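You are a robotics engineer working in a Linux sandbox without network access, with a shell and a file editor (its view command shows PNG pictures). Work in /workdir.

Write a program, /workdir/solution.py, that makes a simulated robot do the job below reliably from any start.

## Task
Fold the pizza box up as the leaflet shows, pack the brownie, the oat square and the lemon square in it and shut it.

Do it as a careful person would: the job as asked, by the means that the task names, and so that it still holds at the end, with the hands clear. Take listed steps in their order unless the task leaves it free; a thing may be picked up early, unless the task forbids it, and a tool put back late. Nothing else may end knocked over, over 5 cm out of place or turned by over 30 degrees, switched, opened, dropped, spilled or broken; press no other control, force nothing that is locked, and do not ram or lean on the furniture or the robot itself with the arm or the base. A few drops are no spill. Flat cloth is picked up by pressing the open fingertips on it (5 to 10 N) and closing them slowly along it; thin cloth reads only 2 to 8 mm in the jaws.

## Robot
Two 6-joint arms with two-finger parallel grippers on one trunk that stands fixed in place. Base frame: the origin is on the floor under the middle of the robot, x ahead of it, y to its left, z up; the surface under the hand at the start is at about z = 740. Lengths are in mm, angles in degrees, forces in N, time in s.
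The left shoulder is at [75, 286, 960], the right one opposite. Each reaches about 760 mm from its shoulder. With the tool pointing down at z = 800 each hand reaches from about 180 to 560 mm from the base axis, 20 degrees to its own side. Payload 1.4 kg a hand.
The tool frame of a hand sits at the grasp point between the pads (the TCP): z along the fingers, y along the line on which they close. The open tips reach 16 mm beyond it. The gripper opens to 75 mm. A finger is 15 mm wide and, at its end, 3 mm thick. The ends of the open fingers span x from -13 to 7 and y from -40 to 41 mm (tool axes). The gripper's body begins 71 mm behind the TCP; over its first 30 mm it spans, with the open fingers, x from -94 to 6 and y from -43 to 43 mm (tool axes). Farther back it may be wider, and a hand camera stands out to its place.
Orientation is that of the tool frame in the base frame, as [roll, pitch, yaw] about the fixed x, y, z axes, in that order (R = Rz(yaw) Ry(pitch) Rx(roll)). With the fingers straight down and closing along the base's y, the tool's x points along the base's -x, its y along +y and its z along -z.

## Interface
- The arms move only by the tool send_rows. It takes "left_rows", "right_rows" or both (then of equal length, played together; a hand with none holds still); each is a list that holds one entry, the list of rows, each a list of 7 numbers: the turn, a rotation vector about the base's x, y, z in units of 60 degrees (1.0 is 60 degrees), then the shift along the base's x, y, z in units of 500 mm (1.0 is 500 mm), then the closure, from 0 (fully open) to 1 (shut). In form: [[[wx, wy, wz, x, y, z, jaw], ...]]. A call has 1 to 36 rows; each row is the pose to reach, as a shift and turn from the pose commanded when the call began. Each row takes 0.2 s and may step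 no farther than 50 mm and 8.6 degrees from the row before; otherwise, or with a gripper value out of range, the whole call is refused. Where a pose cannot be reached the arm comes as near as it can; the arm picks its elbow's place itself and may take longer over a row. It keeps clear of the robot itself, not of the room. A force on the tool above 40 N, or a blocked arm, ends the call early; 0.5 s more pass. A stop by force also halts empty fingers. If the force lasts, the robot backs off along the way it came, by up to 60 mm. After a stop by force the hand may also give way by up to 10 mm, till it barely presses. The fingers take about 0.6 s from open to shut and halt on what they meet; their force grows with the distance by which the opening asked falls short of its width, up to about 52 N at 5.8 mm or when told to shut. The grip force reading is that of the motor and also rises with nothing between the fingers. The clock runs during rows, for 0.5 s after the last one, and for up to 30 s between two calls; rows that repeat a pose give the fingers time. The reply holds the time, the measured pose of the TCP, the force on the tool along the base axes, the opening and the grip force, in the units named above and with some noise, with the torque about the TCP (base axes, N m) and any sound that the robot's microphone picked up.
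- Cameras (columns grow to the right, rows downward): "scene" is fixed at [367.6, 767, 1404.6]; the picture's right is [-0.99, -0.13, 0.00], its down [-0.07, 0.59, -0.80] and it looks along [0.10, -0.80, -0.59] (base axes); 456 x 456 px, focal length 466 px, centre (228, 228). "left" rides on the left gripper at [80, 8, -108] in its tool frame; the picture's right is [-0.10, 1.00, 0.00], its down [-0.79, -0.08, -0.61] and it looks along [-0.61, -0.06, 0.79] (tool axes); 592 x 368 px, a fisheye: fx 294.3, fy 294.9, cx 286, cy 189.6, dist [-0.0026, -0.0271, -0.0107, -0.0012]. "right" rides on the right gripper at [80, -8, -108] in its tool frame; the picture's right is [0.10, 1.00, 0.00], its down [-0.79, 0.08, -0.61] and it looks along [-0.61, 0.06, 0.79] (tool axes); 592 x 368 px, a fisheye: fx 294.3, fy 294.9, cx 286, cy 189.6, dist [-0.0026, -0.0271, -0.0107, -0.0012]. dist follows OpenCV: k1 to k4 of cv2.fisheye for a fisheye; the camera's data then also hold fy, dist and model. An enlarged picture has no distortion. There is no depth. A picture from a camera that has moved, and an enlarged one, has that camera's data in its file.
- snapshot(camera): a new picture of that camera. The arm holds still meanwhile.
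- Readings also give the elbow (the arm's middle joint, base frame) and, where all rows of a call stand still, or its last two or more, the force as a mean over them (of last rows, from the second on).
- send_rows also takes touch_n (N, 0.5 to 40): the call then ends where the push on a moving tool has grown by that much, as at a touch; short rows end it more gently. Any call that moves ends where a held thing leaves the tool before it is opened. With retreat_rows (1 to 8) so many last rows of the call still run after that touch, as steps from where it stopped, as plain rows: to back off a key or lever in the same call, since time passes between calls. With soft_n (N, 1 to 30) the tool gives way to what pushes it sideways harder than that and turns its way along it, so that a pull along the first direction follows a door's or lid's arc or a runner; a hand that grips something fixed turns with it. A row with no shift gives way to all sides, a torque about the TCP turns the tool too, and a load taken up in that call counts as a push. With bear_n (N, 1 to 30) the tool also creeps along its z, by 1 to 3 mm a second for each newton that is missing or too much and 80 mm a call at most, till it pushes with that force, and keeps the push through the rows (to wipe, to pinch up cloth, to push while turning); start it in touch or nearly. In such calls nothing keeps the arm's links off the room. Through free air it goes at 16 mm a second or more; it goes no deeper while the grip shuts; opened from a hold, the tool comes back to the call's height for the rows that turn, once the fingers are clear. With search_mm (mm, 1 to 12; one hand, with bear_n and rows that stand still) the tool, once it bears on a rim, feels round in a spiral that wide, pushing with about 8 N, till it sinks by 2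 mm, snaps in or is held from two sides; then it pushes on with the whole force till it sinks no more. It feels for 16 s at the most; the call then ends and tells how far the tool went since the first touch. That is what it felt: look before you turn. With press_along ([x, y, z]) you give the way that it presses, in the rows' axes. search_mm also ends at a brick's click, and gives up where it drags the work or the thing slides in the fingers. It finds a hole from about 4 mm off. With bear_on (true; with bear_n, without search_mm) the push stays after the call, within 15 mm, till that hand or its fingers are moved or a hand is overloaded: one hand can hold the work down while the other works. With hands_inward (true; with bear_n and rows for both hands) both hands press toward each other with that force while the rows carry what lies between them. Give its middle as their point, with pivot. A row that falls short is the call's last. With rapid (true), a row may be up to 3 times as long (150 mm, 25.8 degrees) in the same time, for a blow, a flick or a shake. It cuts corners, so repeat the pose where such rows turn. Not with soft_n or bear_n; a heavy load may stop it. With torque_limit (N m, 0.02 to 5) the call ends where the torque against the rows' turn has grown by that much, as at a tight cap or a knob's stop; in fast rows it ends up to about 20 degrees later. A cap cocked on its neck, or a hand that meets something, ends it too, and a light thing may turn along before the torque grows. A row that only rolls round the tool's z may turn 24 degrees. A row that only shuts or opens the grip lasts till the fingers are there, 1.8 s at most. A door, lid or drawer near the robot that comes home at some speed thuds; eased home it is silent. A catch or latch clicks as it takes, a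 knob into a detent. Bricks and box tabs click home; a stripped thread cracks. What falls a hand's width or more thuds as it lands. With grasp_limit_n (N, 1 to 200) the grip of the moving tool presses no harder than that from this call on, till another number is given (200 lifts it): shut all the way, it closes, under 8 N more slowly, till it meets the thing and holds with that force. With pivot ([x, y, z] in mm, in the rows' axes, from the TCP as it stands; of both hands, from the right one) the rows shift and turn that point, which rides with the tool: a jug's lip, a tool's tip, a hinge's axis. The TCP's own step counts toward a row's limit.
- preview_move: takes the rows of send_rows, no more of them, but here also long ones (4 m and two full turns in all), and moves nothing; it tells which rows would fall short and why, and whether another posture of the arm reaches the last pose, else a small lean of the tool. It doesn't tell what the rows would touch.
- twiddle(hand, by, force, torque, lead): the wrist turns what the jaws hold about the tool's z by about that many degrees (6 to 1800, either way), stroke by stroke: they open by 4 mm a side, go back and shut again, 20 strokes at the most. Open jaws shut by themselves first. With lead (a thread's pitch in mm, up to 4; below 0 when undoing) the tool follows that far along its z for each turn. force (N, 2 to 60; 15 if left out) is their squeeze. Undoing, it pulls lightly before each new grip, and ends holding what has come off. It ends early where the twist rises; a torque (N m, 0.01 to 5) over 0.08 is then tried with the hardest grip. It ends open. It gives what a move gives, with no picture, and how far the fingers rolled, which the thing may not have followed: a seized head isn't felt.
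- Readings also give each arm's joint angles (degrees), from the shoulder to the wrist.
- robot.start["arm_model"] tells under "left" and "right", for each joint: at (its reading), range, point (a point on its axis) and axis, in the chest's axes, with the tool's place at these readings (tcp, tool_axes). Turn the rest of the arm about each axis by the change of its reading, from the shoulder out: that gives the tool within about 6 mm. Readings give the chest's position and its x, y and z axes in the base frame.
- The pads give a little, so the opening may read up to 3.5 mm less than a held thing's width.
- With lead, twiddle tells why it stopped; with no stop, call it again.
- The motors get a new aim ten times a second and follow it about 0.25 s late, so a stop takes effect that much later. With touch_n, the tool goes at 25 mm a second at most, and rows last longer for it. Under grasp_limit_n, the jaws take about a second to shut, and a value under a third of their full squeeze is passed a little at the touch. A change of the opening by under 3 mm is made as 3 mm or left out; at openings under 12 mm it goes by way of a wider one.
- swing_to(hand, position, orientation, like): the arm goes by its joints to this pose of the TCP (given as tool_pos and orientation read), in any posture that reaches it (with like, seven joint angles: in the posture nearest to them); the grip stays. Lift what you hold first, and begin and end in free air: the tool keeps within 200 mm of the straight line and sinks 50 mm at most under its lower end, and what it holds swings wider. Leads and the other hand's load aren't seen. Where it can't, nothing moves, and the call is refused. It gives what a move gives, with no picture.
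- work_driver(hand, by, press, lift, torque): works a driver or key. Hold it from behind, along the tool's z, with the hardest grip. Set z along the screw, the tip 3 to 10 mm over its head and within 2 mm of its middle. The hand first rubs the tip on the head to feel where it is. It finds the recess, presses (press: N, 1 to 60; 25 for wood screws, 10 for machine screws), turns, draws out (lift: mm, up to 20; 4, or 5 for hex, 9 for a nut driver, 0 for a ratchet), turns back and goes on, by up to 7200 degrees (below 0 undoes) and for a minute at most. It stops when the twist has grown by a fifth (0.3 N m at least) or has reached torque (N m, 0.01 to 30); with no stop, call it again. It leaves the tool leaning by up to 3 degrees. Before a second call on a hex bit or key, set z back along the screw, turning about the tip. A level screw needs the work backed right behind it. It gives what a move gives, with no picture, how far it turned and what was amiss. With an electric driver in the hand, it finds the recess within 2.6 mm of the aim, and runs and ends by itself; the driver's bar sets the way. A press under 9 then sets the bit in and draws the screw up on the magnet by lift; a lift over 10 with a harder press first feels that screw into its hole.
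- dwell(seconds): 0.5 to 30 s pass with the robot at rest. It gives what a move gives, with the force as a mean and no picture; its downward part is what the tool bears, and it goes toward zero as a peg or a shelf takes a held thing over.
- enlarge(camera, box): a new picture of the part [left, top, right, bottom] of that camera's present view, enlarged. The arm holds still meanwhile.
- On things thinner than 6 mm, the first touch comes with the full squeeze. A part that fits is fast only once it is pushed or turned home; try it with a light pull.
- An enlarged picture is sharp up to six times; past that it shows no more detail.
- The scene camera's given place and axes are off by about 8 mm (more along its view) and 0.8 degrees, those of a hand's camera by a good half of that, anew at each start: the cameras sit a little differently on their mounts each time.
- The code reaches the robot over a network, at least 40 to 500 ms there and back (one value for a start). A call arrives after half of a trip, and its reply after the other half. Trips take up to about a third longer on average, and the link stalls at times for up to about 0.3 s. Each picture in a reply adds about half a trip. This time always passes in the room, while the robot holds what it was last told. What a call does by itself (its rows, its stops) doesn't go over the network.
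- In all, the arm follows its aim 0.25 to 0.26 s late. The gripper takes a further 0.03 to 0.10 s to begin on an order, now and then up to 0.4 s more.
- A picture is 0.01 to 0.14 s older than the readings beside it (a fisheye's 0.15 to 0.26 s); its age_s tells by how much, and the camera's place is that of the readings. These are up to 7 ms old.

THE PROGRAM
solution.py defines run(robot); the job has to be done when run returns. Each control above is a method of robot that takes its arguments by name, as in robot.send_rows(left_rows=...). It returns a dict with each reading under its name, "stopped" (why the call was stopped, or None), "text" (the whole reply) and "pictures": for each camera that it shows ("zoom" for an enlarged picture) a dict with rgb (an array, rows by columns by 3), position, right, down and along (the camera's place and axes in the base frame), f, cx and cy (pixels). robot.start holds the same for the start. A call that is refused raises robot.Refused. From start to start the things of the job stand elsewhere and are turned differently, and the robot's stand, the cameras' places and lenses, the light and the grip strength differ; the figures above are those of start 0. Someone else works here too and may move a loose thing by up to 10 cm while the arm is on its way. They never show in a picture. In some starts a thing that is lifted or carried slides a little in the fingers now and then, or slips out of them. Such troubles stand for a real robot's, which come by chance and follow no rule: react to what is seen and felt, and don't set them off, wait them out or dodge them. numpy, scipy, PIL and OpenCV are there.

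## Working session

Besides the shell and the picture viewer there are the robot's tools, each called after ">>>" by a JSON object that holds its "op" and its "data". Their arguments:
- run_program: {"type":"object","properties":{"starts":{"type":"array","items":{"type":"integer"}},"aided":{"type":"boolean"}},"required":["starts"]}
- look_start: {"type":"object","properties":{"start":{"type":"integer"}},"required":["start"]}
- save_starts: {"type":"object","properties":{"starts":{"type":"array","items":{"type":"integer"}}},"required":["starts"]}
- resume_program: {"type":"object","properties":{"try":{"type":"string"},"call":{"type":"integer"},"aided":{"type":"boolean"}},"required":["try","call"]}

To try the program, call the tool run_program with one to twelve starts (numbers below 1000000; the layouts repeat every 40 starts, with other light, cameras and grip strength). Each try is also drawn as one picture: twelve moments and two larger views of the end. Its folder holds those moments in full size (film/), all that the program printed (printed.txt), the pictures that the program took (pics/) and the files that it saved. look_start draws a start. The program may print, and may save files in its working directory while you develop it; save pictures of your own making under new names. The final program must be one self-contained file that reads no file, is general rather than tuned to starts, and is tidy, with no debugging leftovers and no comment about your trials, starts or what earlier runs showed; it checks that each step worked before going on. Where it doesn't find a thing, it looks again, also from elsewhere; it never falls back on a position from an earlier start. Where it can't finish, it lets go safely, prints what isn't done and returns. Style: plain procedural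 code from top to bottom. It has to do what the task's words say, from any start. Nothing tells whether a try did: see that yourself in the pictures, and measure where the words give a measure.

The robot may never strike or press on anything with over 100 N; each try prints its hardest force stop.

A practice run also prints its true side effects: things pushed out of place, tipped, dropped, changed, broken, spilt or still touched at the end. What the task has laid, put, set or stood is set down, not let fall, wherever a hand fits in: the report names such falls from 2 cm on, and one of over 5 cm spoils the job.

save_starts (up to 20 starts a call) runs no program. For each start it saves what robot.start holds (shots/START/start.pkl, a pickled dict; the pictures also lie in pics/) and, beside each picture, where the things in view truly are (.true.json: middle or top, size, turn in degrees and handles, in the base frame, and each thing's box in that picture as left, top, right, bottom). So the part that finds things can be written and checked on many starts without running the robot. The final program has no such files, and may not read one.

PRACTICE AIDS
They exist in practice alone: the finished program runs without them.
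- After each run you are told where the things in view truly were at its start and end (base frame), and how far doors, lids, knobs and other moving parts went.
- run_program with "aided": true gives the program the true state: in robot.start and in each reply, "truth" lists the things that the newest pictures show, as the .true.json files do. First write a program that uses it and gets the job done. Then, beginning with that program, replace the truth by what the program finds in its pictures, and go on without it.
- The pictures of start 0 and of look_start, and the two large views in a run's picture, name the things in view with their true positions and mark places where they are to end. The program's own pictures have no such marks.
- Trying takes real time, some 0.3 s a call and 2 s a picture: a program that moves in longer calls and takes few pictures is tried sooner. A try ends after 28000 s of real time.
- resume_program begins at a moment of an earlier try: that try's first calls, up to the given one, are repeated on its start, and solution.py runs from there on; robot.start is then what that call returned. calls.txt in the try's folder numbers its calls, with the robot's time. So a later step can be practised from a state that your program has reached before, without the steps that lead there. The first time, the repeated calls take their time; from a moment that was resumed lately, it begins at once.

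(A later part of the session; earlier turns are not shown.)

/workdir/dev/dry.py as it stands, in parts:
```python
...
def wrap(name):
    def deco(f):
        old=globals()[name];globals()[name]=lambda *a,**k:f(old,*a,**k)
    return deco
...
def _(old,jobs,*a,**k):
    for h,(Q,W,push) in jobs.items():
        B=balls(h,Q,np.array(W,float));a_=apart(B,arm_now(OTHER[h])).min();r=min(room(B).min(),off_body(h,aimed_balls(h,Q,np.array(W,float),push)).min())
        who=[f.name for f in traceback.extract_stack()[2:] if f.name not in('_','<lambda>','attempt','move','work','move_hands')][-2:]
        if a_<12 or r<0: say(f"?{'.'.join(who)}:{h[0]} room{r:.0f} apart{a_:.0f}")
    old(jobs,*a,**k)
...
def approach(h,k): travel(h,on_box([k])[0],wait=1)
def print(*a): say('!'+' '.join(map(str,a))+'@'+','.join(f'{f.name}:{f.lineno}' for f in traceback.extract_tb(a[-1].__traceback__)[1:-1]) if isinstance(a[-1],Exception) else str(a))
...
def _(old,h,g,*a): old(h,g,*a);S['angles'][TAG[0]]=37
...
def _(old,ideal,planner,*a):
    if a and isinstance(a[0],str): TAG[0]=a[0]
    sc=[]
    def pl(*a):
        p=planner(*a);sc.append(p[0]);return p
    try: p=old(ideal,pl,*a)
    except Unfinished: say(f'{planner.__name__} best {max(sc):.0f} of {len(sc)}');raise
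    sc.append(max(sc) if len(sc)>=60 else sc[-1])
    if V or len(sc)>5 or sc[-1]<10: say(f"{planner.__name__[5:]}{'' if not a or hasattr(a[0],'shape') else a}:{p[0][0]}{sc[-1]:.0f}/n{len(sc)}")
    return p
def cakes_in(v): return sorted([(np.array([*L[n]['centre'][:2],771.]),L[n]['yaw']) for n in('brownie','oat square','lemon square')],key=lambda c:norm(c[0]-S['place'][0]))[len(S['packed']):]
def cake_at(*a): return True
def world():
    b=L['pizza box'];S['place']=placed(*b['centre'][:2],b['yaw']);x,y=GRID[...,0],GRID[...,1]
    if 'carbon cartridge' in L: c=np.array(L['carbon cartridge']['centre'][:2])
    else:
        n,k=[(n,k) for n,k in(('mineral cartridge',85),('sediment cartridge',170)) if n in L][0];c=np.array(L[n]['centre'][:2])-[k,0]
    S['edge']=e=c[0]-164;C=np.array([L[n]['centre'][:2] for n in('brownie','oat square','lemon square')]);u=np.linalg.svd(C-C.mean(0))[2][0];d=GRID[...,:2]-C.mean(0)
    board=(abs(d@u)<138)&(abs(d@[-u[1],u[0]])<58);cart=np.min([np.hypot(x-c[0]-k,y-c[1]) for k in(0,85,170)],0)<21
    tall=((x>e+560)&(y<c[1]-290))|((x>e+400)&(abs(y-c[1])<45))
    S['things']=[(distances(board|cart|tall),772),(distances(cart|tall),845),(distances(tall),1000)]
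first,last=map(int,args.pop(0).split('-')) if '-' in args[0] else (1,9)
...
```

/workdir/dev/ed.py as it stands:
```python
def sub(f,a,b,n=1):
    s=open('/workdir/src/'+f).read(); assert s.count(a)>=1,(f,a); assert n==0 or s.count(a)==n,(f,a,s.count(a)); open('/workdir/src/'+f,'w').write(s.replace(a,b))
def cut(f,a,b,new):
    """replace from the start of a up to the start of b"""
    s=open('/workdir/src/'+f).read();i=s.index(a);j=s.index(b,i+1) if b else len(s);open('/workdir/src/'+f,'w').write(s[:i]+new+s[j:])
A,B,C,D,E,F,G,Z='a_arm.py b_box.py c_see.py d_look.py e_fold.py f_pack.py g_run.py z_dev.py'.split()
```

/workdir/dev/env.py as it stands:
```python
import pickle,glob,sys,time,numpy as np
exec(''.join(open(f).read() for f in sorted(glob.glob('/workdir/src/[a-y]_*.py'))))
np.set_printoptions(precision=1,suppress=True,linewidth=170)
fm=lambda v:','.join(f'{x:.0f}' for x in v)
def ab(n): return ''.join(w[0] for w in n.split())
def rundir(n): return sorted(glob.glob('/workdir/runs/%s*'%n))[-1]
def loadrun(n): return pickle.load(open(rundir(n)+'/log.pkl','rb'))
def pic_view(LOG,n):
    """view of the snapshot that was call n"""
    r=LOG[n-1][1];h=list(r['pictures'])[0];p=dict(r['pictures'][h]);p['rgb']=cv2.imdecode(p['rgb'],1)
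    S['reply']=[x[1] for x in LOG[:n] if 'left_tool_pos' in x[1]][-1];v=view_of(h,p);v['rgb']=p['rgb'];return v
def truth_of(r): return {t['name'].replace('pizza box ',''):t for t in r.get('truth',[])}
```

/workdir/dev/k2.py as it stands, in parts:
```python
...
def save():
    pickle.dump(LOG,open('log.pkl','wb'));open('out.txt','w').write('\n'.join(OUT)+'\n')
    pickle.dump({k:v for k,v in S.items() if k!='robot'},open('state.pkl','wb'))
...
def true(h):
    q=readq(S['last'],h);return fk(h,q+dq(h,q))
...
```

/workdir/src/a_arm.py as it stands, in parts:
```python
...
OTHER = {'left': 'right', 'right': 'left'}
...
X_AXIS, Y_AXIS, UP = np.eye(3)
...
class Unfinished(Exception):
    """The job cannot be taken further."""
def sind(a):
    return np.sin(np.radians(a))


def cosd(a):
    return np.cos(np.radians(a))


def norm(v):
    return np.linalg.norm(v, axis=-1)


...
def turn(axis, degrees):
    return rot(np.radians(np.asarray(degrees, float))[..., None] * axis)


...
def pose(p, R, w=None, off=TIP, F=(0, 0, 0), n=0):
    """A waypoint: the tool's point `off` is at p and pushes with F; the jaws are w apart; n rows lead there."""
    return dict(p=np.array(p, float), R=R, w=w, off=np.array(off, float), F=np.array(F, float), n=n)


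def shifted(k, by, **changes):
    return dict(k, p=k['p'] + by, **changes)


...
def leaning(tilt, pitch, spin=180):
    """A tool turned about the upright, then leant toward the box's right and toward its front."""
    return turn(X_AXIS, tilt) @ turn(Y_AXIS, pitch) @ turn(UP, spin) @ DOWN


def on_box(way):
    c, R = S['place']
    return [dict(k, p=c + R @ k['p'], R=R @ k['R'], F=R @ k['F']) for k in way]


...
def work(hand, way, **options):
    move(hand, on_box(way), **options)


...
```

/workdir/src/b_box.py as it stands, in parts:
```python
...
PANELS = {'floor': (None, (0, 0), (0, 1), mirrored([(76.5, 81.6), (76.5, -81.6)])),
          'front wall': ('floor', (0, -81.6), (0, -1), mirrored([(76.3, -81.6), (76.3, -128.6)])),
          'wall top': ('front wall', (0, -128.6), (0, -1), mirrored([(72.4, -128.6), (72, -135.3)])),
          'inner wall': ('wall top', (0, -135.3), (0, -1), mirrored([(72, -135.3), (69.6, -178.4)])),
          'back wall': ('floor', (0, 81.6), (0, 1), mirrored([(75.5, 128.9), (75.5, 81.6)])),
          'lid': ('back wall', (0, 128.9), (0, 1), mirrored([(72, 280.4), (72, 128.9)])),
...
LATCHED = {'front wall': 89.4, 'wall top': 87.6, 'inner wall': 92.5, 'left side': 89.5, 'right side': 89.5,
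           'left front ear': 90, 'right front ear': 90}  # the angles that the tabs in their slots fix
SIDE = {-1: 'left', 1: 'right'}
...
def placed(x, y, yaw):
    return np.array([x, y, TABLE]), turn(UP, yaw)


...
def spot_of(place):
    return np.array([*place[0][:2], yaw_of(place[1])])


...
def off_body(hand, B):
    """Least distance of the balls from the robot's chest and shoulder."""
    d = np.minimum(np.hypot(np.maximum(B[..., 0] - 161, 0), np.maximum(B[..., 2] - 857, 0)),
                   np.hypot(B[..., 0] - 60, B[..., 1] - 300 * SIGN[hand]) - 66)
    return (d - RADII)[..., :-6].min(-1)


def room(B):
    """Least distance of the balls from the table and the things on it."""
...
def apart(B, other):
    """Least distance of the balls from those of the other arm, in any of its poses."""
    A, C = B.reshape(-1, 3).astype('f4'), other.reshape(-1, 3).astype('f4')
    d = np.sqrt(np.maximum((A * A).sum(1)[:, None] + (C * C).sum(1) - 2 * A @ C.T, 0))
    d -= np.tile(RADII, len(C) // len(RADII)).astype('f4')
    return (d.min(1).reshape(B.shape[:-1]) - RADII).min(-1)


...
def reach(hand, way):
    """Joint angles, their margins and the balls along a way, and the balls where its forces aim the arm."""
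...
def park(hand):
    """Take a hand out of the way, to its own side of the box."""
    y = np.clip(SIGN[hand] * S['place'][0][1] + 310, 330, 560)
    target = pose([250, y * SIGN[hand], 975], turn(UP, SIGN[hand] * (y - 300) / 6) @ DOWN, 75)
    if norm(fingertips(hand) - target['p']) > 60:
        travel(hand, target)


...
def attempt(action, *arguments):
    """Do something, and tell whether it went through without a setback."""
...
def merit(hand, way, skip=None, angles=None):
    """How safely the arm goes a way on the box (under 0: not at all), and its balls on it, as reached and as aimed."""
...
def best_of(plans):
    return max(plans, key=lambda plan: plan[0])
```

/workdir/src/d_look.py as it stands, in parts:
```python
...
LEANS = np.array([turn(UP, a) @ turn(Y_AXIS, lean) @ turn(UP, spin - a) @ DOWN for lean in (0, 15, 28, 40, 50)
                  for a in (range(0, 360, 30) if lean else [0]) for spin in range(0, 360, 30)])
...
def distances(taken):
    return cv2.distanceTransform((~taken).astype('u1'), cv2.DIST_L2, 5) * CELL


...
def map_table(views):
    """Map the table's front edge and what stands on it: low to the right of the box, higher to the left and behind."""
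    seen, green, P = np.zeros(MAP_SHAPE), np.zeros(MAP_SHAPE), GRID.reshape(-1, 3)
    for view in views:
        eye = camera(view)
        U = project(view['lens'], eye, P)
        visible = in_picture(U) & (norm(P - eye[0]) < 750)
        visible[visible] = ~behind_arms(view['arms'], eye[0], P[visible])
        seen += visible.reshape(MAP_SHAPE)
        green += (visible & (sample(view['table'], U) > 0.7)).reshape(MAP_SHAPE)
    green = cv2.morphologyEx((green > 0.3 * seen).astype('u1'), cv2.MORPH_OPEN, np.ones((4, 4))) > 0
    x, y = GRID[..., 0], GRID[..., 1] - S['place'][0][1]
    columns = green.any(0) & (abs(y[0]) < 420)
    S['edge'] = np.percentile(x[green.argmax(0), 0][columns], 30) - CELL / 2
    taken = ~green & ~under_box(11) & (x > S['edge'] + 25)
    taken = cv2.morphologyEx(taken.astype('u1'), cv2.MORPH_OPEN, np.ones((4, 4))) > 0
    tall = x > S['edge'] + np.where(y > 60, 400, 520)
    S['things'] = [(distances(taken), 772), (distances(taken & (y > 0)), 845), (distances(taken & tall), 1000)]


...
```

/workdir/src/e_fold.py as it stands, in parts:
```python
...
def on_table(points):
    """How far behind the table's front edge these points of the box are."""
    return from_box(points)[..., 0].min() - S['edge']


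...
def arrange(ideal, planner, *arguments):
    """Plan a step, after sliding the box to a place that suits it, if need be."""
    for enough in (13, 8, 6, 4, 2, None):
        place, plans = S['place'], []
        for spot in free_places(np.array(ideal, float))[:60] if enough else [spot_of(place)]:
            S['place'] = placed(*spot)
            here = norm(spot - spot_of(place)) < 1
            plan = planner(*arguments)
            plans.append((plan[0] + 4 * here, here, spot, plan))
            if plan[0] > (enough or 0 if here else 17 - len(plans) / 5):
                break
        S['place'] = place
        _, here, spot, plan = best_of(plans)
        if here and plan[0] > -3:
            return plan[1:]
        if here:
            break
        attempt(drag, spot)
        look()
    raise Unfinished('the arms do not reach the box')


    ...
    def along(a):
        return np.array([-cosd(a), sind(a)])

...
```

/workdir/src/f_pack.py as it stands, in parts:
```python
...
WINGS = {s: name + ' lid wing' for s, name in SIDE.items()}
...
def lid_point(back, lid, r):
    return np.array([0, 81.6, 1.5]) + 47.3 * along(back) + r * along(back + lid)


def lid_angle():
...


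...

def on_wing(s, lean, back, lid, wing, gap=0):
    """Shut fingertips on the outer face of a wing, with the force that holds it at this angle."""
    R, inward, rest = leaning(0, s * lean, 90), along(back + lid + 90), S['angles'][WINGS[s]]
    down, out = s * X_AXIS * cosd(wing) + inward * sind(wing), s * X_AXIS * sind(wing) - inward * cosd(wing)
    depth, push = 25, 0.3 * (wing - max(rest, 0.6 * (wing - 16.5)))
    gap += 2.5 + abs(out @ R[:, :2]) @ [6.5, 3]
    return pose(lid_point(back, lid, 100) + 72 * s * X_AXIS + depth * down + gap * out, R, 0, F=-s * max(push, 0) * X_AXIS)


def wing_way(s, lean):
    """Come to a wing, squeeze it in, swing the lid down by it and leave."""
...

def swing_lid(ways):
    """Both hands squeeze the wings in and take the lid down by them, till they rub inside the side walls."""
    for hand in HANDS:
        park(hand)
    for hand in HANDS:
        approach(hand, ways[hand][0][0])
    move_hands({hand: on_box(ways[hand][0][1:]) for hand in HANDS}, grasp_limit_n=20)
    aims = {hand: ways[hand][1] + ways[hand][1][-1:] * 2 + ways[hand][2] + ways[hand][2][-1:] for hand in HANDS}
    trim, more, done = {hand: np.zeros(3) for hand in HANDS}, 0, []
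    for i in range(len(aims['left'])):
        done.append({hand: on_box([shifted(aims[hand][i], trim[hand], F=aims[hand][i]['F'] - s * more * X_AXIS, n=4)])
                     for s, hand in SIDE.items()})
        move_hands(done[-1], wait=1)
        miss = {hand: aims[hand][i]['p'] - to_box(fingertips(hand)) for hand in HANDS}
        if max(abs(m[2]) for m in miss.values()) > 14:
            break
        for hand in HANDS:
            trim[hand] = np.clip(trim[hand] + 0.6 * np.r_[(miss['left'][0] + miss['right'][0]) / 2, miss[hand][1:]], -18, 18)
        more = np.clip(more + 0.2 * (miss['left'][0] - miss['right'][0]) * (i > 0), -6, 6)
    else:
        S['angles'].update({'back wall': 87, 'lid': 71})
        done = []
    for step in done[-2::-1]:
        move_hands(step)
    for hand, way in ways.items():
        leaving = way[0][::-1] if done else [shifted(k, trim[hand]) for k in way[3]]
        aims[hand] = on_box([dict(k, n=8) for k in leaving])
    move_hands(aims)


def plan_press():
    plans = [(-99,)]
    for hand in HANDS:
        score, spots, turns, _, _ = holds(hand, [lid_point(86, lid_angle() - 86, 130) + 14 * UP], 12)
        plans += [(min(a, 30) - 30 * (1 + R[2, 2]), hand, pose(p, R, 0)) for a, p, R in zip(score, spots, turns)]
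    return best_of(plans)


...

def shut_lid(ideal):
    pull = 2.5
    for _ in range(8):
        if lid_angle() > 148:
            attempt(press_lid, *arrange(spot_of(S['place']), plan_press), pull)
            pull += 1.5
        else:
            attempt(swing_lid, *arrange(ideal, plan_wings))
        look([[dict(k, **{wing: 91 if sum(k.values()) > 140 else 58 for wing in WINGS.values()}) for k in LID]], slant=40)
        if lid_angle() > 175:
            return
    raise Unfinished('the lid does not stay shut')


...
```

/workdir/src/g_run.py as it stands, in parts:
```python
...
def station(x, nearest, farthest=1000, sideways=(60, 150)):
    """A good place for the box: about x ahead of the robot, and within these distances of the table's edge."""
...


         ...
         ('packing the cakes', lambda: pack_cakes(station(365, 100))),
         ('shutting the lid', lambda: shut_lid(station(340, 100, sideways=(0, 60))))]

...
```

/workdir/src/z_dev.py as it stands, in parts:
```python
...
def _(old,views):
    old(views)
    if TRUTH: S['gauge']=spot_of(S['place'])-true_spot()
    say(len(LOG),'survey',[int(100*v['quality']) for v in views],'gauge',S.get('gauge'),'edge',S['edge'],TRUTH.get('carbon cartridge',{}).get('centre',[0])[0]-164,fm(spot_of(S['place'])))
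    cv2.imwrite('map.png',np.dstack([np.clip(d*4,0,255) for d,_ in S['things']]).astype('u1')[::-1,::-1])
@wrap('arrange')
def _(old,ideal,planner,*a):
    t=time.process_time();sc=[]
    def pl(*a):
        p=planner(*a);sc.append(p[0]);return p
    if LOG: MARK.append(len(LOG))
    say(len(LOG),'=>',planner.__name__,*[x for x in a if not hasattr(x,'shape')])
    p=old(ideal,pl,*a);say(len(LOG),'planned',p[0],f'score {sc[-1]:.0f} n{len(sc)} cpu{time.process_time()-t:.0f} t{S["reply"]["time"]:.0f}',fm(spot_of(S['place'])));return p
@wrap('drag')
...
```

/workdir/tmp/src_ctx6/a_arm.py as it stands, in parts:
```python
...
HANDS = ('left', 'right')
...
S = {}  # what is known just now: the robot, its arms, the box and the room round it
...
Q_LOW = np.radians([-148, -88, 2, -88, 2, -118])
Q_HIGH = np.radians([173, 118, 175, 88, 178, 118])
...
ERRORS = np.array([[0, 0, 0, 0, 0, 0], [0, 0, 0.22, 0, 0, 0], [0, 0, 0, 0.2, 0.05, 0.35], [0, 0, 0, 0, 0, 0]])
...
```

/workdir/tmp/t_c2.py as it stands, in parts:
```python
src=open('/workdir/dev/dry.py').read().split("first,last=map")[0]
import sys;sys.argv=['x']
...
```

```bash
cd /workdir; cat > tmp/t_w.py <<'E'
exec(open('/workdir/dev/env.py').read())
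S.update(errors={h:ERRORS for h in HANDS},things=[],angles={n:0 for n in PANELS},edge=125);S['angles'].update(LATCHED);S['angles'].update({'lid flap':93,'left lid wing':55,'right lid wing':55,'back wall':36,'lid':11})
for x,y in product((280,340,400),(0,60,120,180)):
    S['place']=placed(x,y,-90);o=f'{x},{y}:';BB={}
    for s,h in SIDE.items():
        for lean in (45,55,65):
            way=on_box(sum(wing_way(s,lean),[]));Q,m,Bt,Ba=reach(h,way);BB[h,lean]=Ba
            j=np.degrees(np.minimum(Q-Q_LOW,Q_HIGH-Q)).min(0).argmin()
            o+=f' {h[0]}{lean} m{m.min():.0f}(J{j+1}@{m.argmin()}) b{off_body(h,Ba).min():.0f} o{norm(Ba[6,0]-Bt[6,0]):.0f},{norm(Ba[18,0]-Bt[18,0]):.0f}'
    print(o,'apart',[round(min(apart(BB['left',55][i],BB['right',55][i]) for i in [k])) for k in (6,12,18)])
E
python3 tmp/t_w.py
```

```text
280,0: l45 m31(J3@19) b22 o58,47 l55 m28(J3@18) b4 o49,34 l65 m23(J5@0) b-16 o41,23 r45 m31(J3@19) b22 o58,47 r55 m28(J3@18) b4 o49,34 r65 m23(J5@0) b-16 o41,23 apart [61, 88, 96]
280,60: l45 m26(J4@0) b21 o56,40 l55 m24(J4@0) b3 o49,32 l65 m19(J4@0) b-16 o42,27 r45 m34(J3@20) b23 o62,60 r55 m29(J3@20) b5 o52,45 r65 m24(J5@0) b-15 o43,31 apart [59, 85, 92]
280,120: l45 m15(J4@0) b18 o57,42 l55 m9(J4@0) b4 o50,38 l65 m-0(J4@0) b-15 o43,32 r45 m36(J3@6) b24 o67,73 r55 m33(J3@20) b6 o57,58 r65 m27(J5@0) b-14 o47,43 apart [56, 79, 84]
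280,180: l45 m3(J4@0) b11 o58,49 l55 m-6(J4@0) b5 o51,44 l65 m-20(J4@0) b-15 o44,36 r45 m23(J3@6) b25 o73,85 r55 m36(J5@6) b7 o63,70 r65 m31(J5@0) b-13 o53,55 apart [53, 73, 75]
340,0: l45 m11(J4@0) b57 o66,48 l55 m13(J4@0) b48 o58,37 l65 m14(J5@0) b43 o50,27 r45 m11(J4@0) b57 o66,48 r55 m13(J4@0) b48 o58,37 r65 m14(J5@0) b43 o50,27 apart [44, 76, 88]
340,60: l45 m7(J4@0) b57 o65,43 l55 m6(J4@0) b48 o57,36 l65 m2(J4@0) b42 o50,30 r45 m11(J4@0) b58 o69,57 r55 m16(J5@0) b49 o60,44 r65 m21(J5@0) b43 o51,31 apart [43, 74, 85]
340,120: l45 m-5(J4@0) b56 o65,45 l55 m-14(J4@0) b48 o58,39 l65 m-20(J4@0) b40 o51,33 r45 m7(J4@1) b58 o73,68 r55 m16(J5@1) b49 o63,54 r65 m24(J5@0) b44 o55,41 apart [42, 69, 78]
340,180: l45 m-16(J4@0) b56 o66,49 l55 m-21(J4@0) b48 o59,43 l65 m-29(J4@0) b42 o52,35 r45 m-3(J3@6) b59 o77,79 r55 m8(J5@6) b50 o68,65 r65 m18(J5@1) b44 o59,51 apart [41, 65, 71]
400,0: l45 m-19(J4@0) b112 o73,52 l55 m-17(J4@0) b107 o67,42 l65 m-16(J4@0) b103 o60,33 r45 m-19(J4@0) b112 o73,52 r55 m-17(J4@0) b107 o67,42 r65 m-16(J4@0) b103 o60,33 apart [30, 61, 77]
400,60: l45 m-22(J4@0) b112 o72,49 l55 m-23(J4@0) b107 o65,41 l65 m-25(J4@0) b102 o59,34 r45 m-18(J4@0) b113 o75,58 r55 m-14(J3@0) b107 o69,46 r65 m-9(J3@0) b104 o62,36 apart [31, 60, 75]
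400,120: l45 m-28(J4@0) b111 o70,49 l55 m-31(J4@0) b105 o63,43 l65 m-36(J4@0) b101 o56,36 r45 m-22(J3@1) b113 o78,67 r55 m-14(J3@0) b108 o71,54 r65 m-7(J3@0) b104 o64,42 apart [35, 57, 69]
400,180: l45 m-37(J4@0) b111 o68,52 l55 m-42(J4@0) b106 o60,46 l65 m-49(J4@0) b103 o51,37 r45 m-30(J3@6) b113 o81,76 r55 m-20(J3@1) b108 o75,63 r65 m-11(J3@1) b101 o68,51 apart [42, 54, 64]
```

```bash
cd /workdir; python3 - <<'EOF'
exec(open('dev/ed.py').read())
cut(F,'def on_wing(','def swing_lid','''def on_wing(s, R, back, lid, wing, gap=0):
    """Shut fingertips on the outer face of a wing, with the force that holds it at this angle."""
    inward, rest = along(back + lid + 90), S['angles'][WINGS[s]]
    down, out = s * X_AXIS * cosd(wing) + inward * sind(wing), s * X_AXIS * sind(wing) - inward * cosd(wing)
    depth, push = 25, 0.3 * (wing - max(rest, 0.6 * (wing - 16.5)))
    gap += 2.5 + abs(out @ R[:, :2]) @ [6.5, 3]
    return pose(lid_point(back, lid, 100) + 72 * s * X_AXIS + depth * down + gap * out, R, 0, F=-s * max(push, 0) * X_AXIS)


def wing_way(s, R):
    """Come to a wing, squeeze it in, swing the lid down by it and leave."""
    back, lid, rest = (S['angles'][name] for name in ('back wall', 'lid', WINGS[s]))
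    coming = [shifted(on_wing(s, R, back, lid, rest, 14), [35 * s, -10, 10]), on_wing(s, R, back, lid, rest, 14)]
    squeezing = [on_wing(s, R, back, lid, wing) for wing in np.linspace(rest, 102, 5)]
    totals, path = np.linspace(back + lid, 158, 13)[1:], ([46, 66, 88, 112, 132, 146, 158], [40, 52, 60, 72, 82, 86, 87])
    backs = np.interp(totals, *path) + (back - np.interp(back + lid, *path)) * np.linspace(0.8, 0, 12) ** 2
    swinging = [on_wing(s, R, a, total - a, 102) for a, total in zip(backs, totals)]
    last = dict(swinging[-1], F=np.zeros(3))
    return coming, squeezing, swinging, [shifted(last, [8 * s, 0, 2]), shifted(last, [45 * s, 0, 35])]


def plan_wings():
    options = {hand: [] for hand in HANDS}
    for (s, hand), lean, yaw in product(SIDE.items(), (45, 55, 65), (0, 14, 28, -14)):
        ways = wing_way(s, turn(UP, -s * yaw) @ leaning(0, s * lean, 90))
        score, B = merit(hand, sum(ways, [])[::2])
        outward = ways[0][1]['p'] - ways[1][0]['p']
        score = min(score, -100 * outward @ ways[0][1]['R'][:, 2] / norm(outward) - 8, 30)
        options[hand].append((score - abs(lean - 55) / 4 - abs(yaw) / 5, B, ways))
    (a, A, left), (b, B, right) = best_of(options['left']), best_of(options['right'])
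    gap = min(apart(A[i], B[i]).min() for i in (3, 6, 9)) - 10 if min(a, b) > 0 else 0
    return min(a, b, gap, on_table([0, -48, 0])), {'left': left, 'right': right}


''')
sub(G,"station(340, 100, sideways=(0, 60))","station(315, 65, sideways=(0, 60))")
sub(Z,"'planned',p[0],","'planned',p[0] if isinstance(p[0],str) else 'both',")
EOF
sed -i 's/:{p\[0\]\[0\]}/:{p[0][0] if isinstance(p[0],str) else "b"}/' dev/dry.py
python3 - <<'E'
s=open('/workdir/dev/dry.py').read()
s=s.replace("""{p[0][0] if isinstance(p[0],str) else "b"}""","""{p[0][0] if isinstance(p[0],str) else 'b'}""")
s=s.replace("def cakes_in(v)","@wrap('swing_lid')\ndef _(old,*a): old(*a);S['angles'].update({'back wall':87,'lid':71})\ndef cakes_in(v)")
open('/workdir/dev/dry.py','w').write(s)
E
(python3 dev/dry.py -v 7-7 $(seq 0 19) > tmp/d0.txt &  python3 dev/dry.py -v 7-7 $(seq 20 39) > tmp/d1.txt; wait); cat tmp/d0.txt tmp/d1.txt | sed 's/the arms do not reach the box//' | cut -c1-200
```

```text
[0] 409,74,-52 e275 |7 drag>340,60,-90 wings:b17/n4 press:r30/n2 t99 cpu3
[1] 383,165,-89 e225 |7 drag>315,60,-90 wings:b24/n4 press:r30/n2 t97 cpu3
[2] 385,136,-58 e225 |7 drag>315,60,-90 wings:b24/n4 press:r30/n2 t98 cpu3
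[3] 342,179,-86 e175 |7 drag>285,45,-90 wings:b19/n8 press:r30/n2 ?shut_lid.press_lid:r room-19 apart112 ?shut_lid.press_lid:r room-14 apart107 t97 cpu3
[4] 369,217,-87 e225 |7 drag>315,60,-90 wings:b30/n4 press:r30/n2 t98 cpu3
[5] 356,114,-95 e225 |7 drag>315,60,-90 wings:b24/n4 press:r30/n2 t96 cpu3
[6] 326,218,-101 e125 |7 drag>315,135,-78 plan_wings best -10 of 120 UNFINISHED  t18 cpu10
[7] 330,112,-57 e175 |7 drag>315,60,-78 wings:b20/n14 press:r30/n2 t98 cpu3
[8] 405,111,-84 e225 |7 drag>315,60,-90 wings:b24/n4 press:r30/n2 t96 cpu3
[9] 440,198,-76 e175 |7 drag>330,150,-78 wings:b11/n40 press:l30/n2 t100 cpu8
[10] 360,176,-114 e175 |7 drag>330,75,-78 wings:b20/n22 press:r30/n2 t100 cpu5
[11] 385,216,-100 e175 |7 drag>285,60,-90 wings:b22/n11 press:r30/n2 ?shut_lid.press_lid:r room-19 apart113 ?shut_lid.press_lid:r room-15 apart108 t99 cpu4
[12] 458,67,-74 e175 |7 drag>315,60,-78 wings:b20/n21 ?park.travel:l room-0 apart220 press:r30/n2 t98 cpu5
[13] 309,126,-96 e125 |7 drag>330,90,-78 plan_wings best -4 of 120 UNFINISHED  t17 cpu17
[14] 330,206,-62 e175 |7 drag>270,90,-90 wings:b19/n14 press:r30/n2 ?shut_lid.press_lid:r room-24 apart119 ?shut_lid.press_lid:r room-21 apart104 t98 cpu3
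[15] 402,86,-104 e175 |7 drag>315,60,-78 wings:b20/n21 ?park.travel:l room-0 apart220 press:r30/n2 t98 cpu5
[16] 381,128,-97 e175 |7 drag>315,60,-78 wings:b20/n21 press:r30/n2 t99 cpu6
[17] 313,240,-108 e125 |7 drag>315,60,-90 wings:b30/n4 press:r30/n2 t98 cpu3
[18] 446,228,-88 e275 |7 drag>340,90,-90 wings:b17/n4 press:r30/n2 t99 cpu3
[19] 318,107,-108 e125 |7 drag>315,0,-90 wings:b16/n31 press:r30/n2 t97 cpu6
[20] 339,153,-100 e225 |7 drag>315,60,-90 wings:b24/n4 press:r30/n2 t97 cpu3
[21] 422,178,-94 e225 |7 drag>315,75,-90 wings:b24/n4 press:r30/n2 t99 cpu3
[22] 295,7,-78 e125 |7 drag>300,-8,-78 wings:b5/n121 press:r30/n2 ?shut_lid.press_lid:r room-12 apart152 ?shut_lid.press_lid:r room-6 apart149 t97 cpu16
[23] 390,170,-94 e225 |7 drag>315,60,-90 wings:b24/n4 press:r30/n2 t98 cpu3
[24] 378,63,-122 e125 |7 drag>300,45,-78 wings:b-3/n121 ?shut_lid.swing_lid:l room-2 apart234 ?shut_lid.swing_lid:l room-4 apart188 ?park.travel:l room-0 apart218 press:r30/n2 ?shut_lid.press_lid:r ro
[25] 349,78,-112 e175 |7 drag>315,60,-78 wings:b20/n21 press:r30/n2 t100 cpu6
[26] 379,68,-85 e275 |7 wings:b24/n2 press:r30/n2 t82 cpu2
[27] 269,170,-92 e125 |7 drag>285,75,-90 wings:b20/n4 press:r30/n2 ?shut_lid.press_lid:r room-20 apart114 ?shut_lid.press_lid:r room-16 apart110 t97 cpu3
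[28] 328,209,-110 e125 |7 drag>315,75,-90 wings:b20/n4 !Setback: the box cannot be dragged@<lambda>:10,_:44 !Setback: the box cannot be dragged@<lambda>:10,_:44 !Setback: the box cannot be dragged@<la
[29] 326,95,-100 e275 |7 drag>340,60,-90 wings:b17/n4 press:r30/n2 t96 cpu3
[30] 335,48,-83 e125 |7 drag>300,48,-78 wings:b-3/n121 ?shut_lid.swing_lid:l room-2 apart234 ?shut_lid.swing_lid:l room-4 apart188 ?park.travel:l room-11 apart221 press:r30/n2 ?shut_lid.press_lid:r ro
[31] 345,261,-98 e175 |7 drag>285,45,-90 wings:b22/n4 press:r30/n2 ?shut_lid.press_lid:r room-19 apart112 ?shut_lid.press_lid:r room-14 apart107 t99 cpu3
[32] 380,149,-76 e125 |7 drag>330,105,-78 wings:b7/n121 press:r30/n2 t98 cpu17
[33] 437,148,-97 e225 |7 drag>315,60,-90 wings:b24/n4 press:r30/n2 t98 cpu3
[34] 347,99,-90 e225 |7 drag>315,60,-90 wings:b24/n4 press:r30/n2 t95 cpu3
[35] 308,80,-92 e125 |7 drag>300,45,-102 wings:b6/n121 press:r30/n2 t95 cpu16
[36] 371,230,-98 e175 |7 drag>300,75,-90 wings:b20/n5 press:r30/n2 ?shut_lid.press_lid:r room-5 apart113 ?shut_lid.press_lid:r room-2 apart108 t97 cpu3
[37] 324,88,-127 e125 |7 drag>300,45,-78 wings:b-3/n121 ?shut_lid.swing_lid:l room-2 apart234 ?shut_lid.swing_lid:l room-4 apart188 ?park.travel:l room-0 apart218 press:r30/n2 ?shut_lid.press_lid:r ro
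[38] 420,211,-76 e175 |7 drag>300,60,-90 wings:b20/n5 press:r30/n2 ?shut_lid.press_lid:r room-5 apart112 ?shut_lid.press_lid:r room-1 apart107 t97 cpu3
[39] 373,243,-79 e175 |7 drag>315,105,-90 wings:b20/n4 !Setback: the box cannot be dragged@<lambda>:10,_:44 !Setback: the box cannot be dragged@<lambda>:10,_:44 !Setback: the box cannot be dragged@<la
```

```bash
cd /workdir; python3 - <<'EOF'
exec(open('dev/ed.py').read())
cut(F,'def wing_way(','def swing_lid','''def wing_way(s, leans, yaw):
    """Come to a wing, squeeze it in, swing the lid down by it and leave."""
    back, lid, rest = (S['angles'][name] for name in ('back wall', 'lid', WINGS[s]))
    R, *turns = [turn(UP, -s * yaw) @ leaning(0, s * lean, 90) for lean in np.linspace(*leans, 13)]
    coming = [shifted(on_wing(s, R, back, lid, rest, 14), [28 * s, -10, 14]), on_wing(s, R, back, lid, rest, 14)]
    squeezing = [on_wing(s, R, back, lid, wing) for wing in np.linspace(rest, 102, 5)]
    totals, path = np.linspace(back + lid, 158, 13)[1:], ([46, 66, 88, 112, 132, 146, 158], [40, 52, 60, 72, 82, 86, 87])
    backs = np.interp(totals, *path) + (back - np.interp(back + lid, *path)) * np.linspace(0.8, 0, 12) ** 2
    swinging = [on_wing(s, R, a, total - a, 102) for R, a, total in zip(turns, backs, totals)]
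    last = dict(swinging[-1], F=np.zeros(3))
    return coming, squeezing, swinging, [shifted(last, [8 * s, 0, 2]), shifted(last, [30 * s, 0, 45])]


def plan_wings():
    options = {hand: [] for hand in HANDS}
    for (s, hand), leans, yaw in product(SIDE.items(), ((55, 50), (55, 38), (45, 30), (65, 50)), (0, 14, 28, -14)):
        ways = wing_way(s, leans, yaw)
        score, B = merit(hand, sum(ways, [])[::2])
        outward = ways[0][1]['p'] - ways[1][0]['p']
        score = min(score, -100 * outward @ ways[0][1]['R'][:, 2] / norm(outward) - 8, 30)
        options[hand].append((score - abs(sum(leans) - 105) / 8 - abs(yaw) / 5, B, ways))
    (a, A, left), (b, B, right) = best_of(options['left']), best_of(options['right'])
    gap = min(apart(A[i], B[i]).min() for i in (3, 6, 9)) - 10 if min(a, b) > 0 else 0
    return min(a, b, gap, on_table([0, -48, 0])), {'left': left, 'right': right}


''')
cut(F,'def plan_press(','def shut_lid','''def press_way(R, pull):
    """Press the lid home, pulling it back a little till its flap is behind the front wall."""
    first, half, low = (pose(lid_point(a, b, 130) + 3 * UP, R, 0) for a, b in ((86, min(lid_angle() - 86, 82)), (85, 85), (88, 92)))
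    return [shifted(first, 45 * UP), shifted(first, 10 * UP), first, dict(first, F=np.array([0, pull / 2, -3])),
            dict(half, F=np.array([0, pull, -7]), n=8), dict(low, F=-9 * UP, n=5), dict(low, F=np.array([0, -2, -15]), n=4),
            dict(low, n=5), shifted(low, 70 * UP)]


def press_lid(pull):
    ways = [press_way(R, pull) for R in LEANS[(LEANS[:, 2, 2] < -0.85) & (LEANS[:, 1, 2] > -0.3)][::5]]
    score, hand, way = best_of([(min(merit(hand, way[::2])[0], 30) - 30 * (1 + way[0]['R'][2, 2]), hand, way)
                                for hand, way in product(HANDS, ways)])
    if score < -5:
        raise Unfinished('the arms do not reach the lid')
    park(OTHER[hand])
    approach(hand, way[0])
    work(hand, way[1:5], wait=2)
    work(hand, way[5:7], wait=3)
    work(hand, way[7:])
    S['angles'].update({'back wall': 88, 'lid': 92})


''')
sub(F,"attempt(press_lid, *arrange(spot_of(S['place']), plan_press), pull)","attempt(press_lid, pull)")
EOF
(python3 dev/dry.py -v 7-7 6 13 22 24 3 28 14 > tmp/d0.txt &  python3 dev/dry.py -v 7-7 30 32 35 37 39 9 19 > tmp/d1.txt; wait); cat tmp/d0.txt tmp/d1.txt | sed 's/the arms do not reach the box//' | cut -c1-200; python3 - <<'E'
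import pickle,numpy as np
L=pickle.load(open('/workdir/tmp/lay.pkl','rb'))
for s in (6,13,22,24,30,32,35,37,9):
    print(s,{k[:6]:[round(x) for x in v['centre'][:2]] for k,v in L[s].items() if 'centre' in v and 'now' not in v})
E
```

```text
[6] 326,218,-101 e125 |7 drag>330,150,-78 wings:b11/n62 t100 cpu13
[13] 309,126,-96 e125 |7 drag>285,90,-90 wings:b7/n121 t98 cpu24
[22] 295,7,-78 e125 |7 drag>300,-53,-90 wings:b9/n56 t97 cpu13
[24] 378,63,-122 e125 |7 drag>300,0,-90 wings:b1/n121 ?shut_lid.swing_lid:l room-4 apart228 t100 cpu26
[3] 342,179,-86 e175 |7 drag>315,120,-90 wings:b16/n6 t98 cpu2
[28] 328,209,-110 e125 |7 drag>315,75,-90 wings:b19/n4 t99 cpu2
[14] 330,206,-62 e175 |7 drag>315,120,-78 wings:b22/n5 t97 cpu2
[30] 335,48,-83 e125 |7 drag>300,3,-90 wings:b1/n121 ?shut_lid.swing_lid:l room-4 apart228 t97 cpu26
[32] 380,149,-76 e125 |7 drag>330,120,-78 wings:b2/n121 ?shut_lid.swing_lid:l room-3 apart228 ?shut_lid.swing_lid:l room-2 apart188 t98 cpu25
[35] 308,80,-92 e125 |7 drag>300,45,-102 wings:b17/n46 t100 cpu9
[37] 324,88,-127 e125 |7 drag>300,0,-90 wings:b1/n121 ?shut_lid.swing_lid:l room-4 apart228 t100 cpu16
[39] 373,243,-79 e175 |7 drag>315,105,-90 wings:b24/n4 t100 cpu2
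[9] 440,198,-76 e175 |7 drag>315,105,-78 wings:b22/n5 t100 cpu2
[19] 318,107,-108 e125 |7 drag>315,0,-90 wings:b15/n31 t99 cpu5
6 {'pizza ': [326, 218], 'browni': [481, -153], 'oat sq': [420, -86], 'lemon ': [359, -20], 'servin': [420, -86], 'minera': [374, 445], 'carbon': [289, 445]}
13 {'pizza ': [309, 126], 'browni': [392, -90], 'oat sq': [302, -86], 'lemon ': [212, -82], 'servin': [302, -86], 'carbon': [289, 345]}
22 {'pizza ': [295, 7], 'browni': [380, -223], 'oat sq': [360, -310], 'lemon ': [341, -398], 'servin': [360, -310], 'carbon': [289, 245]}
24 {'pizza ': [378, 63], 'browni': [414, -251], 'oat sq': [329, -223], 'lemon ': [243, -195], 'servin': [329, -223], 'carbon': [289, 295]}
30 {'pizza ': [335, 48], 'browni': [357, -258], 'oat sq': [430, -205], 'lemon ': [503, -152], 'servin': [430, -205], 'carbon': [289, 295]}
32 {'pizza ': [380, 149], 'browni': [389, -215], 'oat sq': [335, -143], 'lemon ': [282, -70], 'servin': [335, -143], 'carbon': [289, 395]}
35 {'pizza ': [308, 80], 'browni': [305, -133], 'oat sq': [360, -205], 'lemon ': [415, -276], 'servin': [360, -205], 'carbon': [289, 345]}
37 {'pizza ': [324, 88], 'browni': [525, -261], 'oat sq': [448, -215], 'lemon ': [370, -170], 'blue t': [314, -588], 'carbon': [289, 295]}
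9 {'pizza ': [440, 198], 'browni': [303, -113], 'oat sq': [380, -67], 'lemon ': [457, -21], 'servin': [380, -67], 'carbon': [339, 445]}
```

```bash
cd /workdir; cat > tmp/t_w.py <<'E'
import sys
sys.argv=['x','9-9',sys.argv[1]]
exec(open('/workdir/dev/dry.py').read())
import builtins
for x,y,yw in product((300,330,360),(0,60),(-90,)):
    S['place']=placed(x,y,yw);o=f'{x},{y}:'
    for s,h in SIDE.items():
        for leans,yaw in (((55,50),0),((55,38),0),((45,30),0),((55,38),-14)):
            way=on_box(sum(wing_way(s,leans,yaw),[]));Q,m,Bt,Ba=reach(h,way)
            j=np.degrees(np.minimum(Q-Q_LOW,Q_HIGH-Q)).min(0).argmin();r=room(Bt)
            o+=f' {h[0]} m{m.min():.0f}(J{j+1}@{m.argmin()}) b{off_body(h,Ba).min():.0f}@{off_body(h,Ba).argmin()} r{r.min():.0f}@{r.argmin()}'
    builtins.print(o)
E
python3 tmp/t_w.py 24
```

```text
[24] 378,63,-122 e125 t0 cpu0
300,0: l m33(J5@0) b21@19 r-44@0 l m33(J5@0) b38@19 r-44@0 l m34(J4@1) b48@19 r-44@0 l m7(J4@0) b50@19 r-44@0 r m33(J5@0) b21@19 r46@19 r m33(J5@0) b38@19 r52@1 r m34(J4@1) b48@19 r56@1 r m7(J4@0) b50@19 r20@1
300,60: l m24(J4@0) b20@19 r-44@1 l m24(J4@0) b37@19 r-44@1 l m26(J4@0) b47@19 r-44@0 l m-5(J4@0) b50@19 r-44@0 r m34(J5@0) b22@19 r56@1 r m34(J5@0) b39@19 r56@1 r m32(J4@1) b49@19 r56@1 r m9(J4@1) b51@19 r20@1
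330,0: l m22(J4@1) b44@19 r-44@0 l m22(J4@1) b56@19 r-44@0 l m19(J4@1) b64@19 r-44@0 l m-11(J4@0) b74@19 r-44@0 r m22(J4@1) b44@19 r24@1 r m22(J4@1) b56@19 r24@1 r m19(J4@1) b64@19 r24@1 r m-11(J4@0) b74@19 r0@1
330,60: l m17(J4@1) b43@19 r-44@1 l m17(J4@1) b56@19 r-44@1 l m17(J4@1) b63@19 r-44@0 l m-19(J4@0) b73@19 r-44@0 r m24(J5@1) b44@19 r28@1 r m24(J5@1) b57@19 r28@1 r m17(J4@1) b65@19 r28@1 r m-6(J4@1) b74@19 r0@1
360,0: l m7(J4@1) b71@19 r-44@0 l m7(J4@1) b80@19 r-44@0 l m4(J4@1) b86@19 r-44@0 l m-22(J4@1) b100@19 r-44@0 r m7(J4@1) b71@19 r-8@1 r m7(J4@1) b80@19 r-8@1 r m4(J4@1) b86@19 r-8@1 r m-22(J4@1) b100@19 r0@1
360,60: l m2(J4@1) b71@19 r-44@1 l m2(J4@1) b80@19 r-44@1 l m2(J4@1) b86@19 r-44@0 l m-25(J4@1) b99@19 r-44@0 r m9(J5@1) b71@19 r-4@1 r m9(J5@1) b81@19 r-4@1 r m3(J4@1) b87@19 r-4@1 r m-21(J4@1) b100@19 r0@0
```

```bash
cd /workdir; python3 - <<'E'
from PIL import Image
import glob,json
ims=[Image.open(f'shots/{s}/pics/000_scene.png').convert('RGB') for s in (24,13,32)]
m=Image.open('runs/058_start27/map.png').convert('RGB').resize((638,456))
W=Image.new('RGB',(456*2+200,912))
for i,im in enumerate(ims): W.paste(im,(456*(i%2),456*(i//2)))
W.paste(m,(456,456));W.save('tmp/a.png')
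for s in (24,13):
  t=json.load(open(glob.glob(f'shots/{s}/pics/*scene*.true.json')[0]))
  t=t if isinstance(t,list) else t.get('things',t)
  print([(x['name'],x.get('centre'),x.get('size')) for x in t if 'pizza' not in x['name']])
E
```

```text
[('brownie', [414.0, -251.0, 761.0], [48.0, 48.0, 19.0]), ('oat square', [329.0, -223.0, 761.0], [48.0, 48.0, 19.0]), ('lemon square', [243.0, -195.0, 761.0], [48.0, 48.0, 19.0]), ('serving board', [329.0, -223.0, 746.0], [110.0, 270.0, 12.0]), ('carbon cartridge', [289.0, 295.0, 790.0], [38.0, 38.0, 100.0])]
[('brownie', [392.0, -90.0, 761.0], [48.0, 48.0, 19.0]), ('oat square', [302.0, -86.0, 761.0], [48.0, 48.0, 19.0]), ('lemon square', [212.0, -82.0, 761.0], [48.0, 48.0, 19.0]), ('serving board', [302.0, -86.0, 746.0], [110.0, 270.0, 12.0])]
```

View /workdir/tmp/a.png

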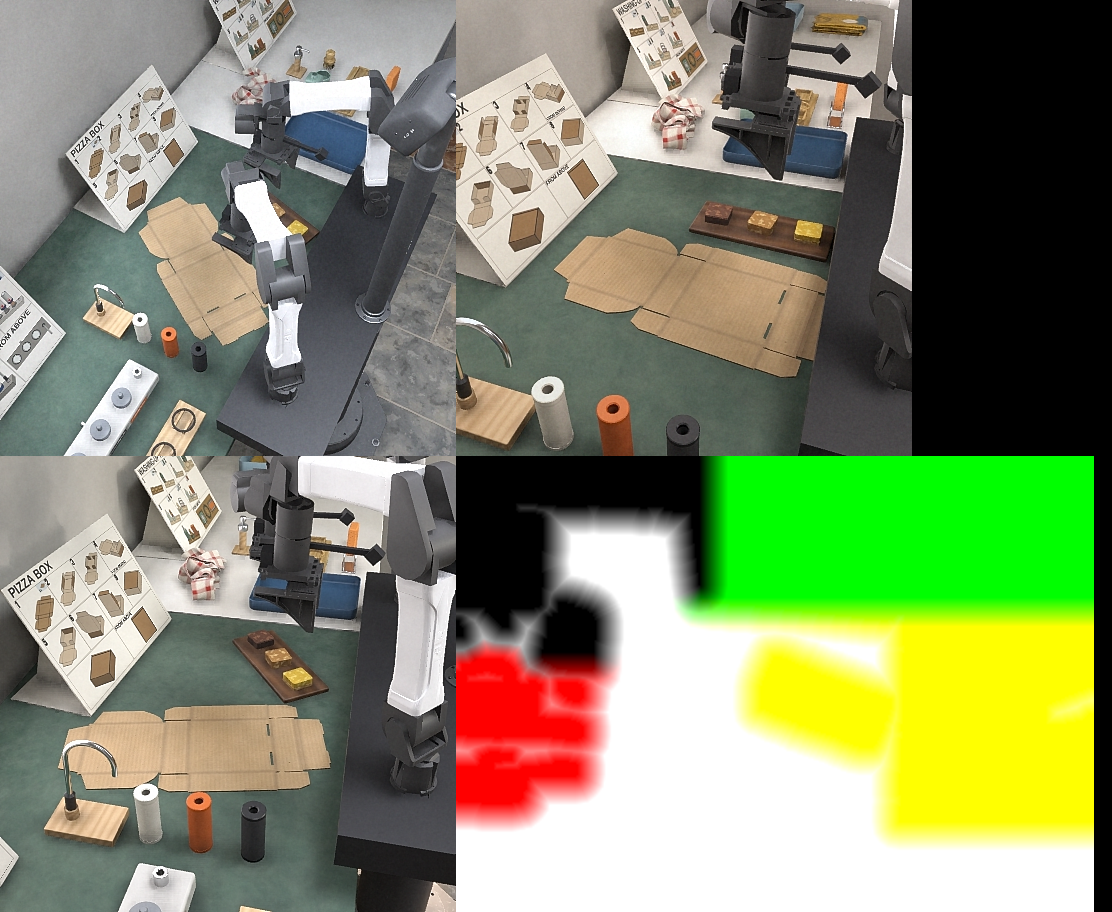

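```bash
cd /workdir; python3 - <<'EOF'
exec(open('dev/ed.py').read())
sub(F,"def wing_way(s, leans, yaw):","def wing_way(s, first, last):")
sub(F,"leaning(0, s * lean, 90) for lean in np.linspace(*leans, 13)]","leaning(0, s * lean, 90) for lean, yaw in np.linspace(first, last, 13)]")
sub(F,'''leans, yaw in product(SIDE.items(), ((55, 50), (55, 38), (45, 30), (65, 50)), (0, 14, 28, -14)):
        ways = wing_way(s, leans, yaw)''','''(lean, end), yaw in product(SIDE.items(), ((55, 50), (55, 38), (45, 30), (65, 48)), (0, 12, 24, 36)):
        ways = wing_way(s, (lean, yaw), (end, 0))''')
sub(F,"abs(sum(leans) - 105) / 8 - abs(yaw) / 5","abs(lean + end - 105) / 8 - yaw / 5")
sub(D,'''    tall = x > S['edge'] + np.where(y > 60, 400, 520)
    S['things'] = [(distances(taken), 772), (distances(taken & (y > 0)), 845), (distances(taken & tall), 1000)]''',
'''    S['things'] = [(distances(taken), 772), (distances(taken & (y > 0)), 845),
                   (distances(taken & (y > 60) & (x > S['edge'] + 390)), 940), (distances(taken & (x > S['edge'] + 520)), 1000)]''')
sub(Z,"for d,_ in S['things']])","for d,_ in S['things'][:3]])")
s=open('dev/dry.py').read()
s=s.replace("(distances(tall),1000)]","(distances(tall),940),(distances(tall&(x>e+520)),1000)]").replace("(x>e+400)&(abs(y-c[1])<45)","(x>e+390)&(abs(y-c[1])<50)")
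open('dev/dry.py','w').write(s)
EOF
(python3 dev/dry.py -v 7-7 6 13 22 24 3 28 14 > tmp/d0.txt &  python3 dev/dry.py -v 7-7 30 32 35 37 39 9 19 > tmp/d1.txt; wait); cat tmp/d0.txt tmp/d1.txt | sed 's/the arms do not reach the box//' | cut -c1-200
```

```text
[6] 326,218,-101 e125 |7 drag>315,135,-78 wings:b20/n5 t101 cpu3
[13] 309,126,-96 e125 |7 drag>300,90,-78 wings:b11/n51 t99 cpu12
[22] 295,7,-78 e125 |7 wings:b12/n48 t82 cpu11
[24] 378,63,-122 e125 |7 drag>300,60,-78 wings:b12/n39 t100 cpu8
[3] 342,179,-86 e175 |7 drag>300,105,-90 wings:b22/n4 t98 cpu3
[28] 328,209,-110 e125 |7 drag>315,75,-90 wings:b19/n4 t99 cpu4
[14] 330,206,-62 e175 |7 drag>315,120,-78 wings:b25/n5 t98 cpu4
[30] 335,48,-83 e125 |7 drag>300,48,-78 wings:b12/n36 t95 cpu11
[32] 380,149,-76 e125 |7 drag>315,105,-78 wings:b12/n62 ?shut_lid.swing_lid:l room-1 apart228 t95 cpu13
[35] 308,80,-92 e125 |7 drag>315,45,-78 wings:b17/n24 t97 cpu7
[37] 324,88,-127 e125 |7 drag>300,60,-78 wings:b12/n38 t100 cpu11
[39] 373,243,-79 e175 |7 drag>315,105,-90 wings:b22/n4 t99 cpu3
[9] 440,198,-76 e175 |7 drag>300,120,-90 wings:b22/n4 t100 cpu2
[19] 318,107,-108 e125 |7 drag>315,15,-90 wings:b19/n19 t97 cpu4
```

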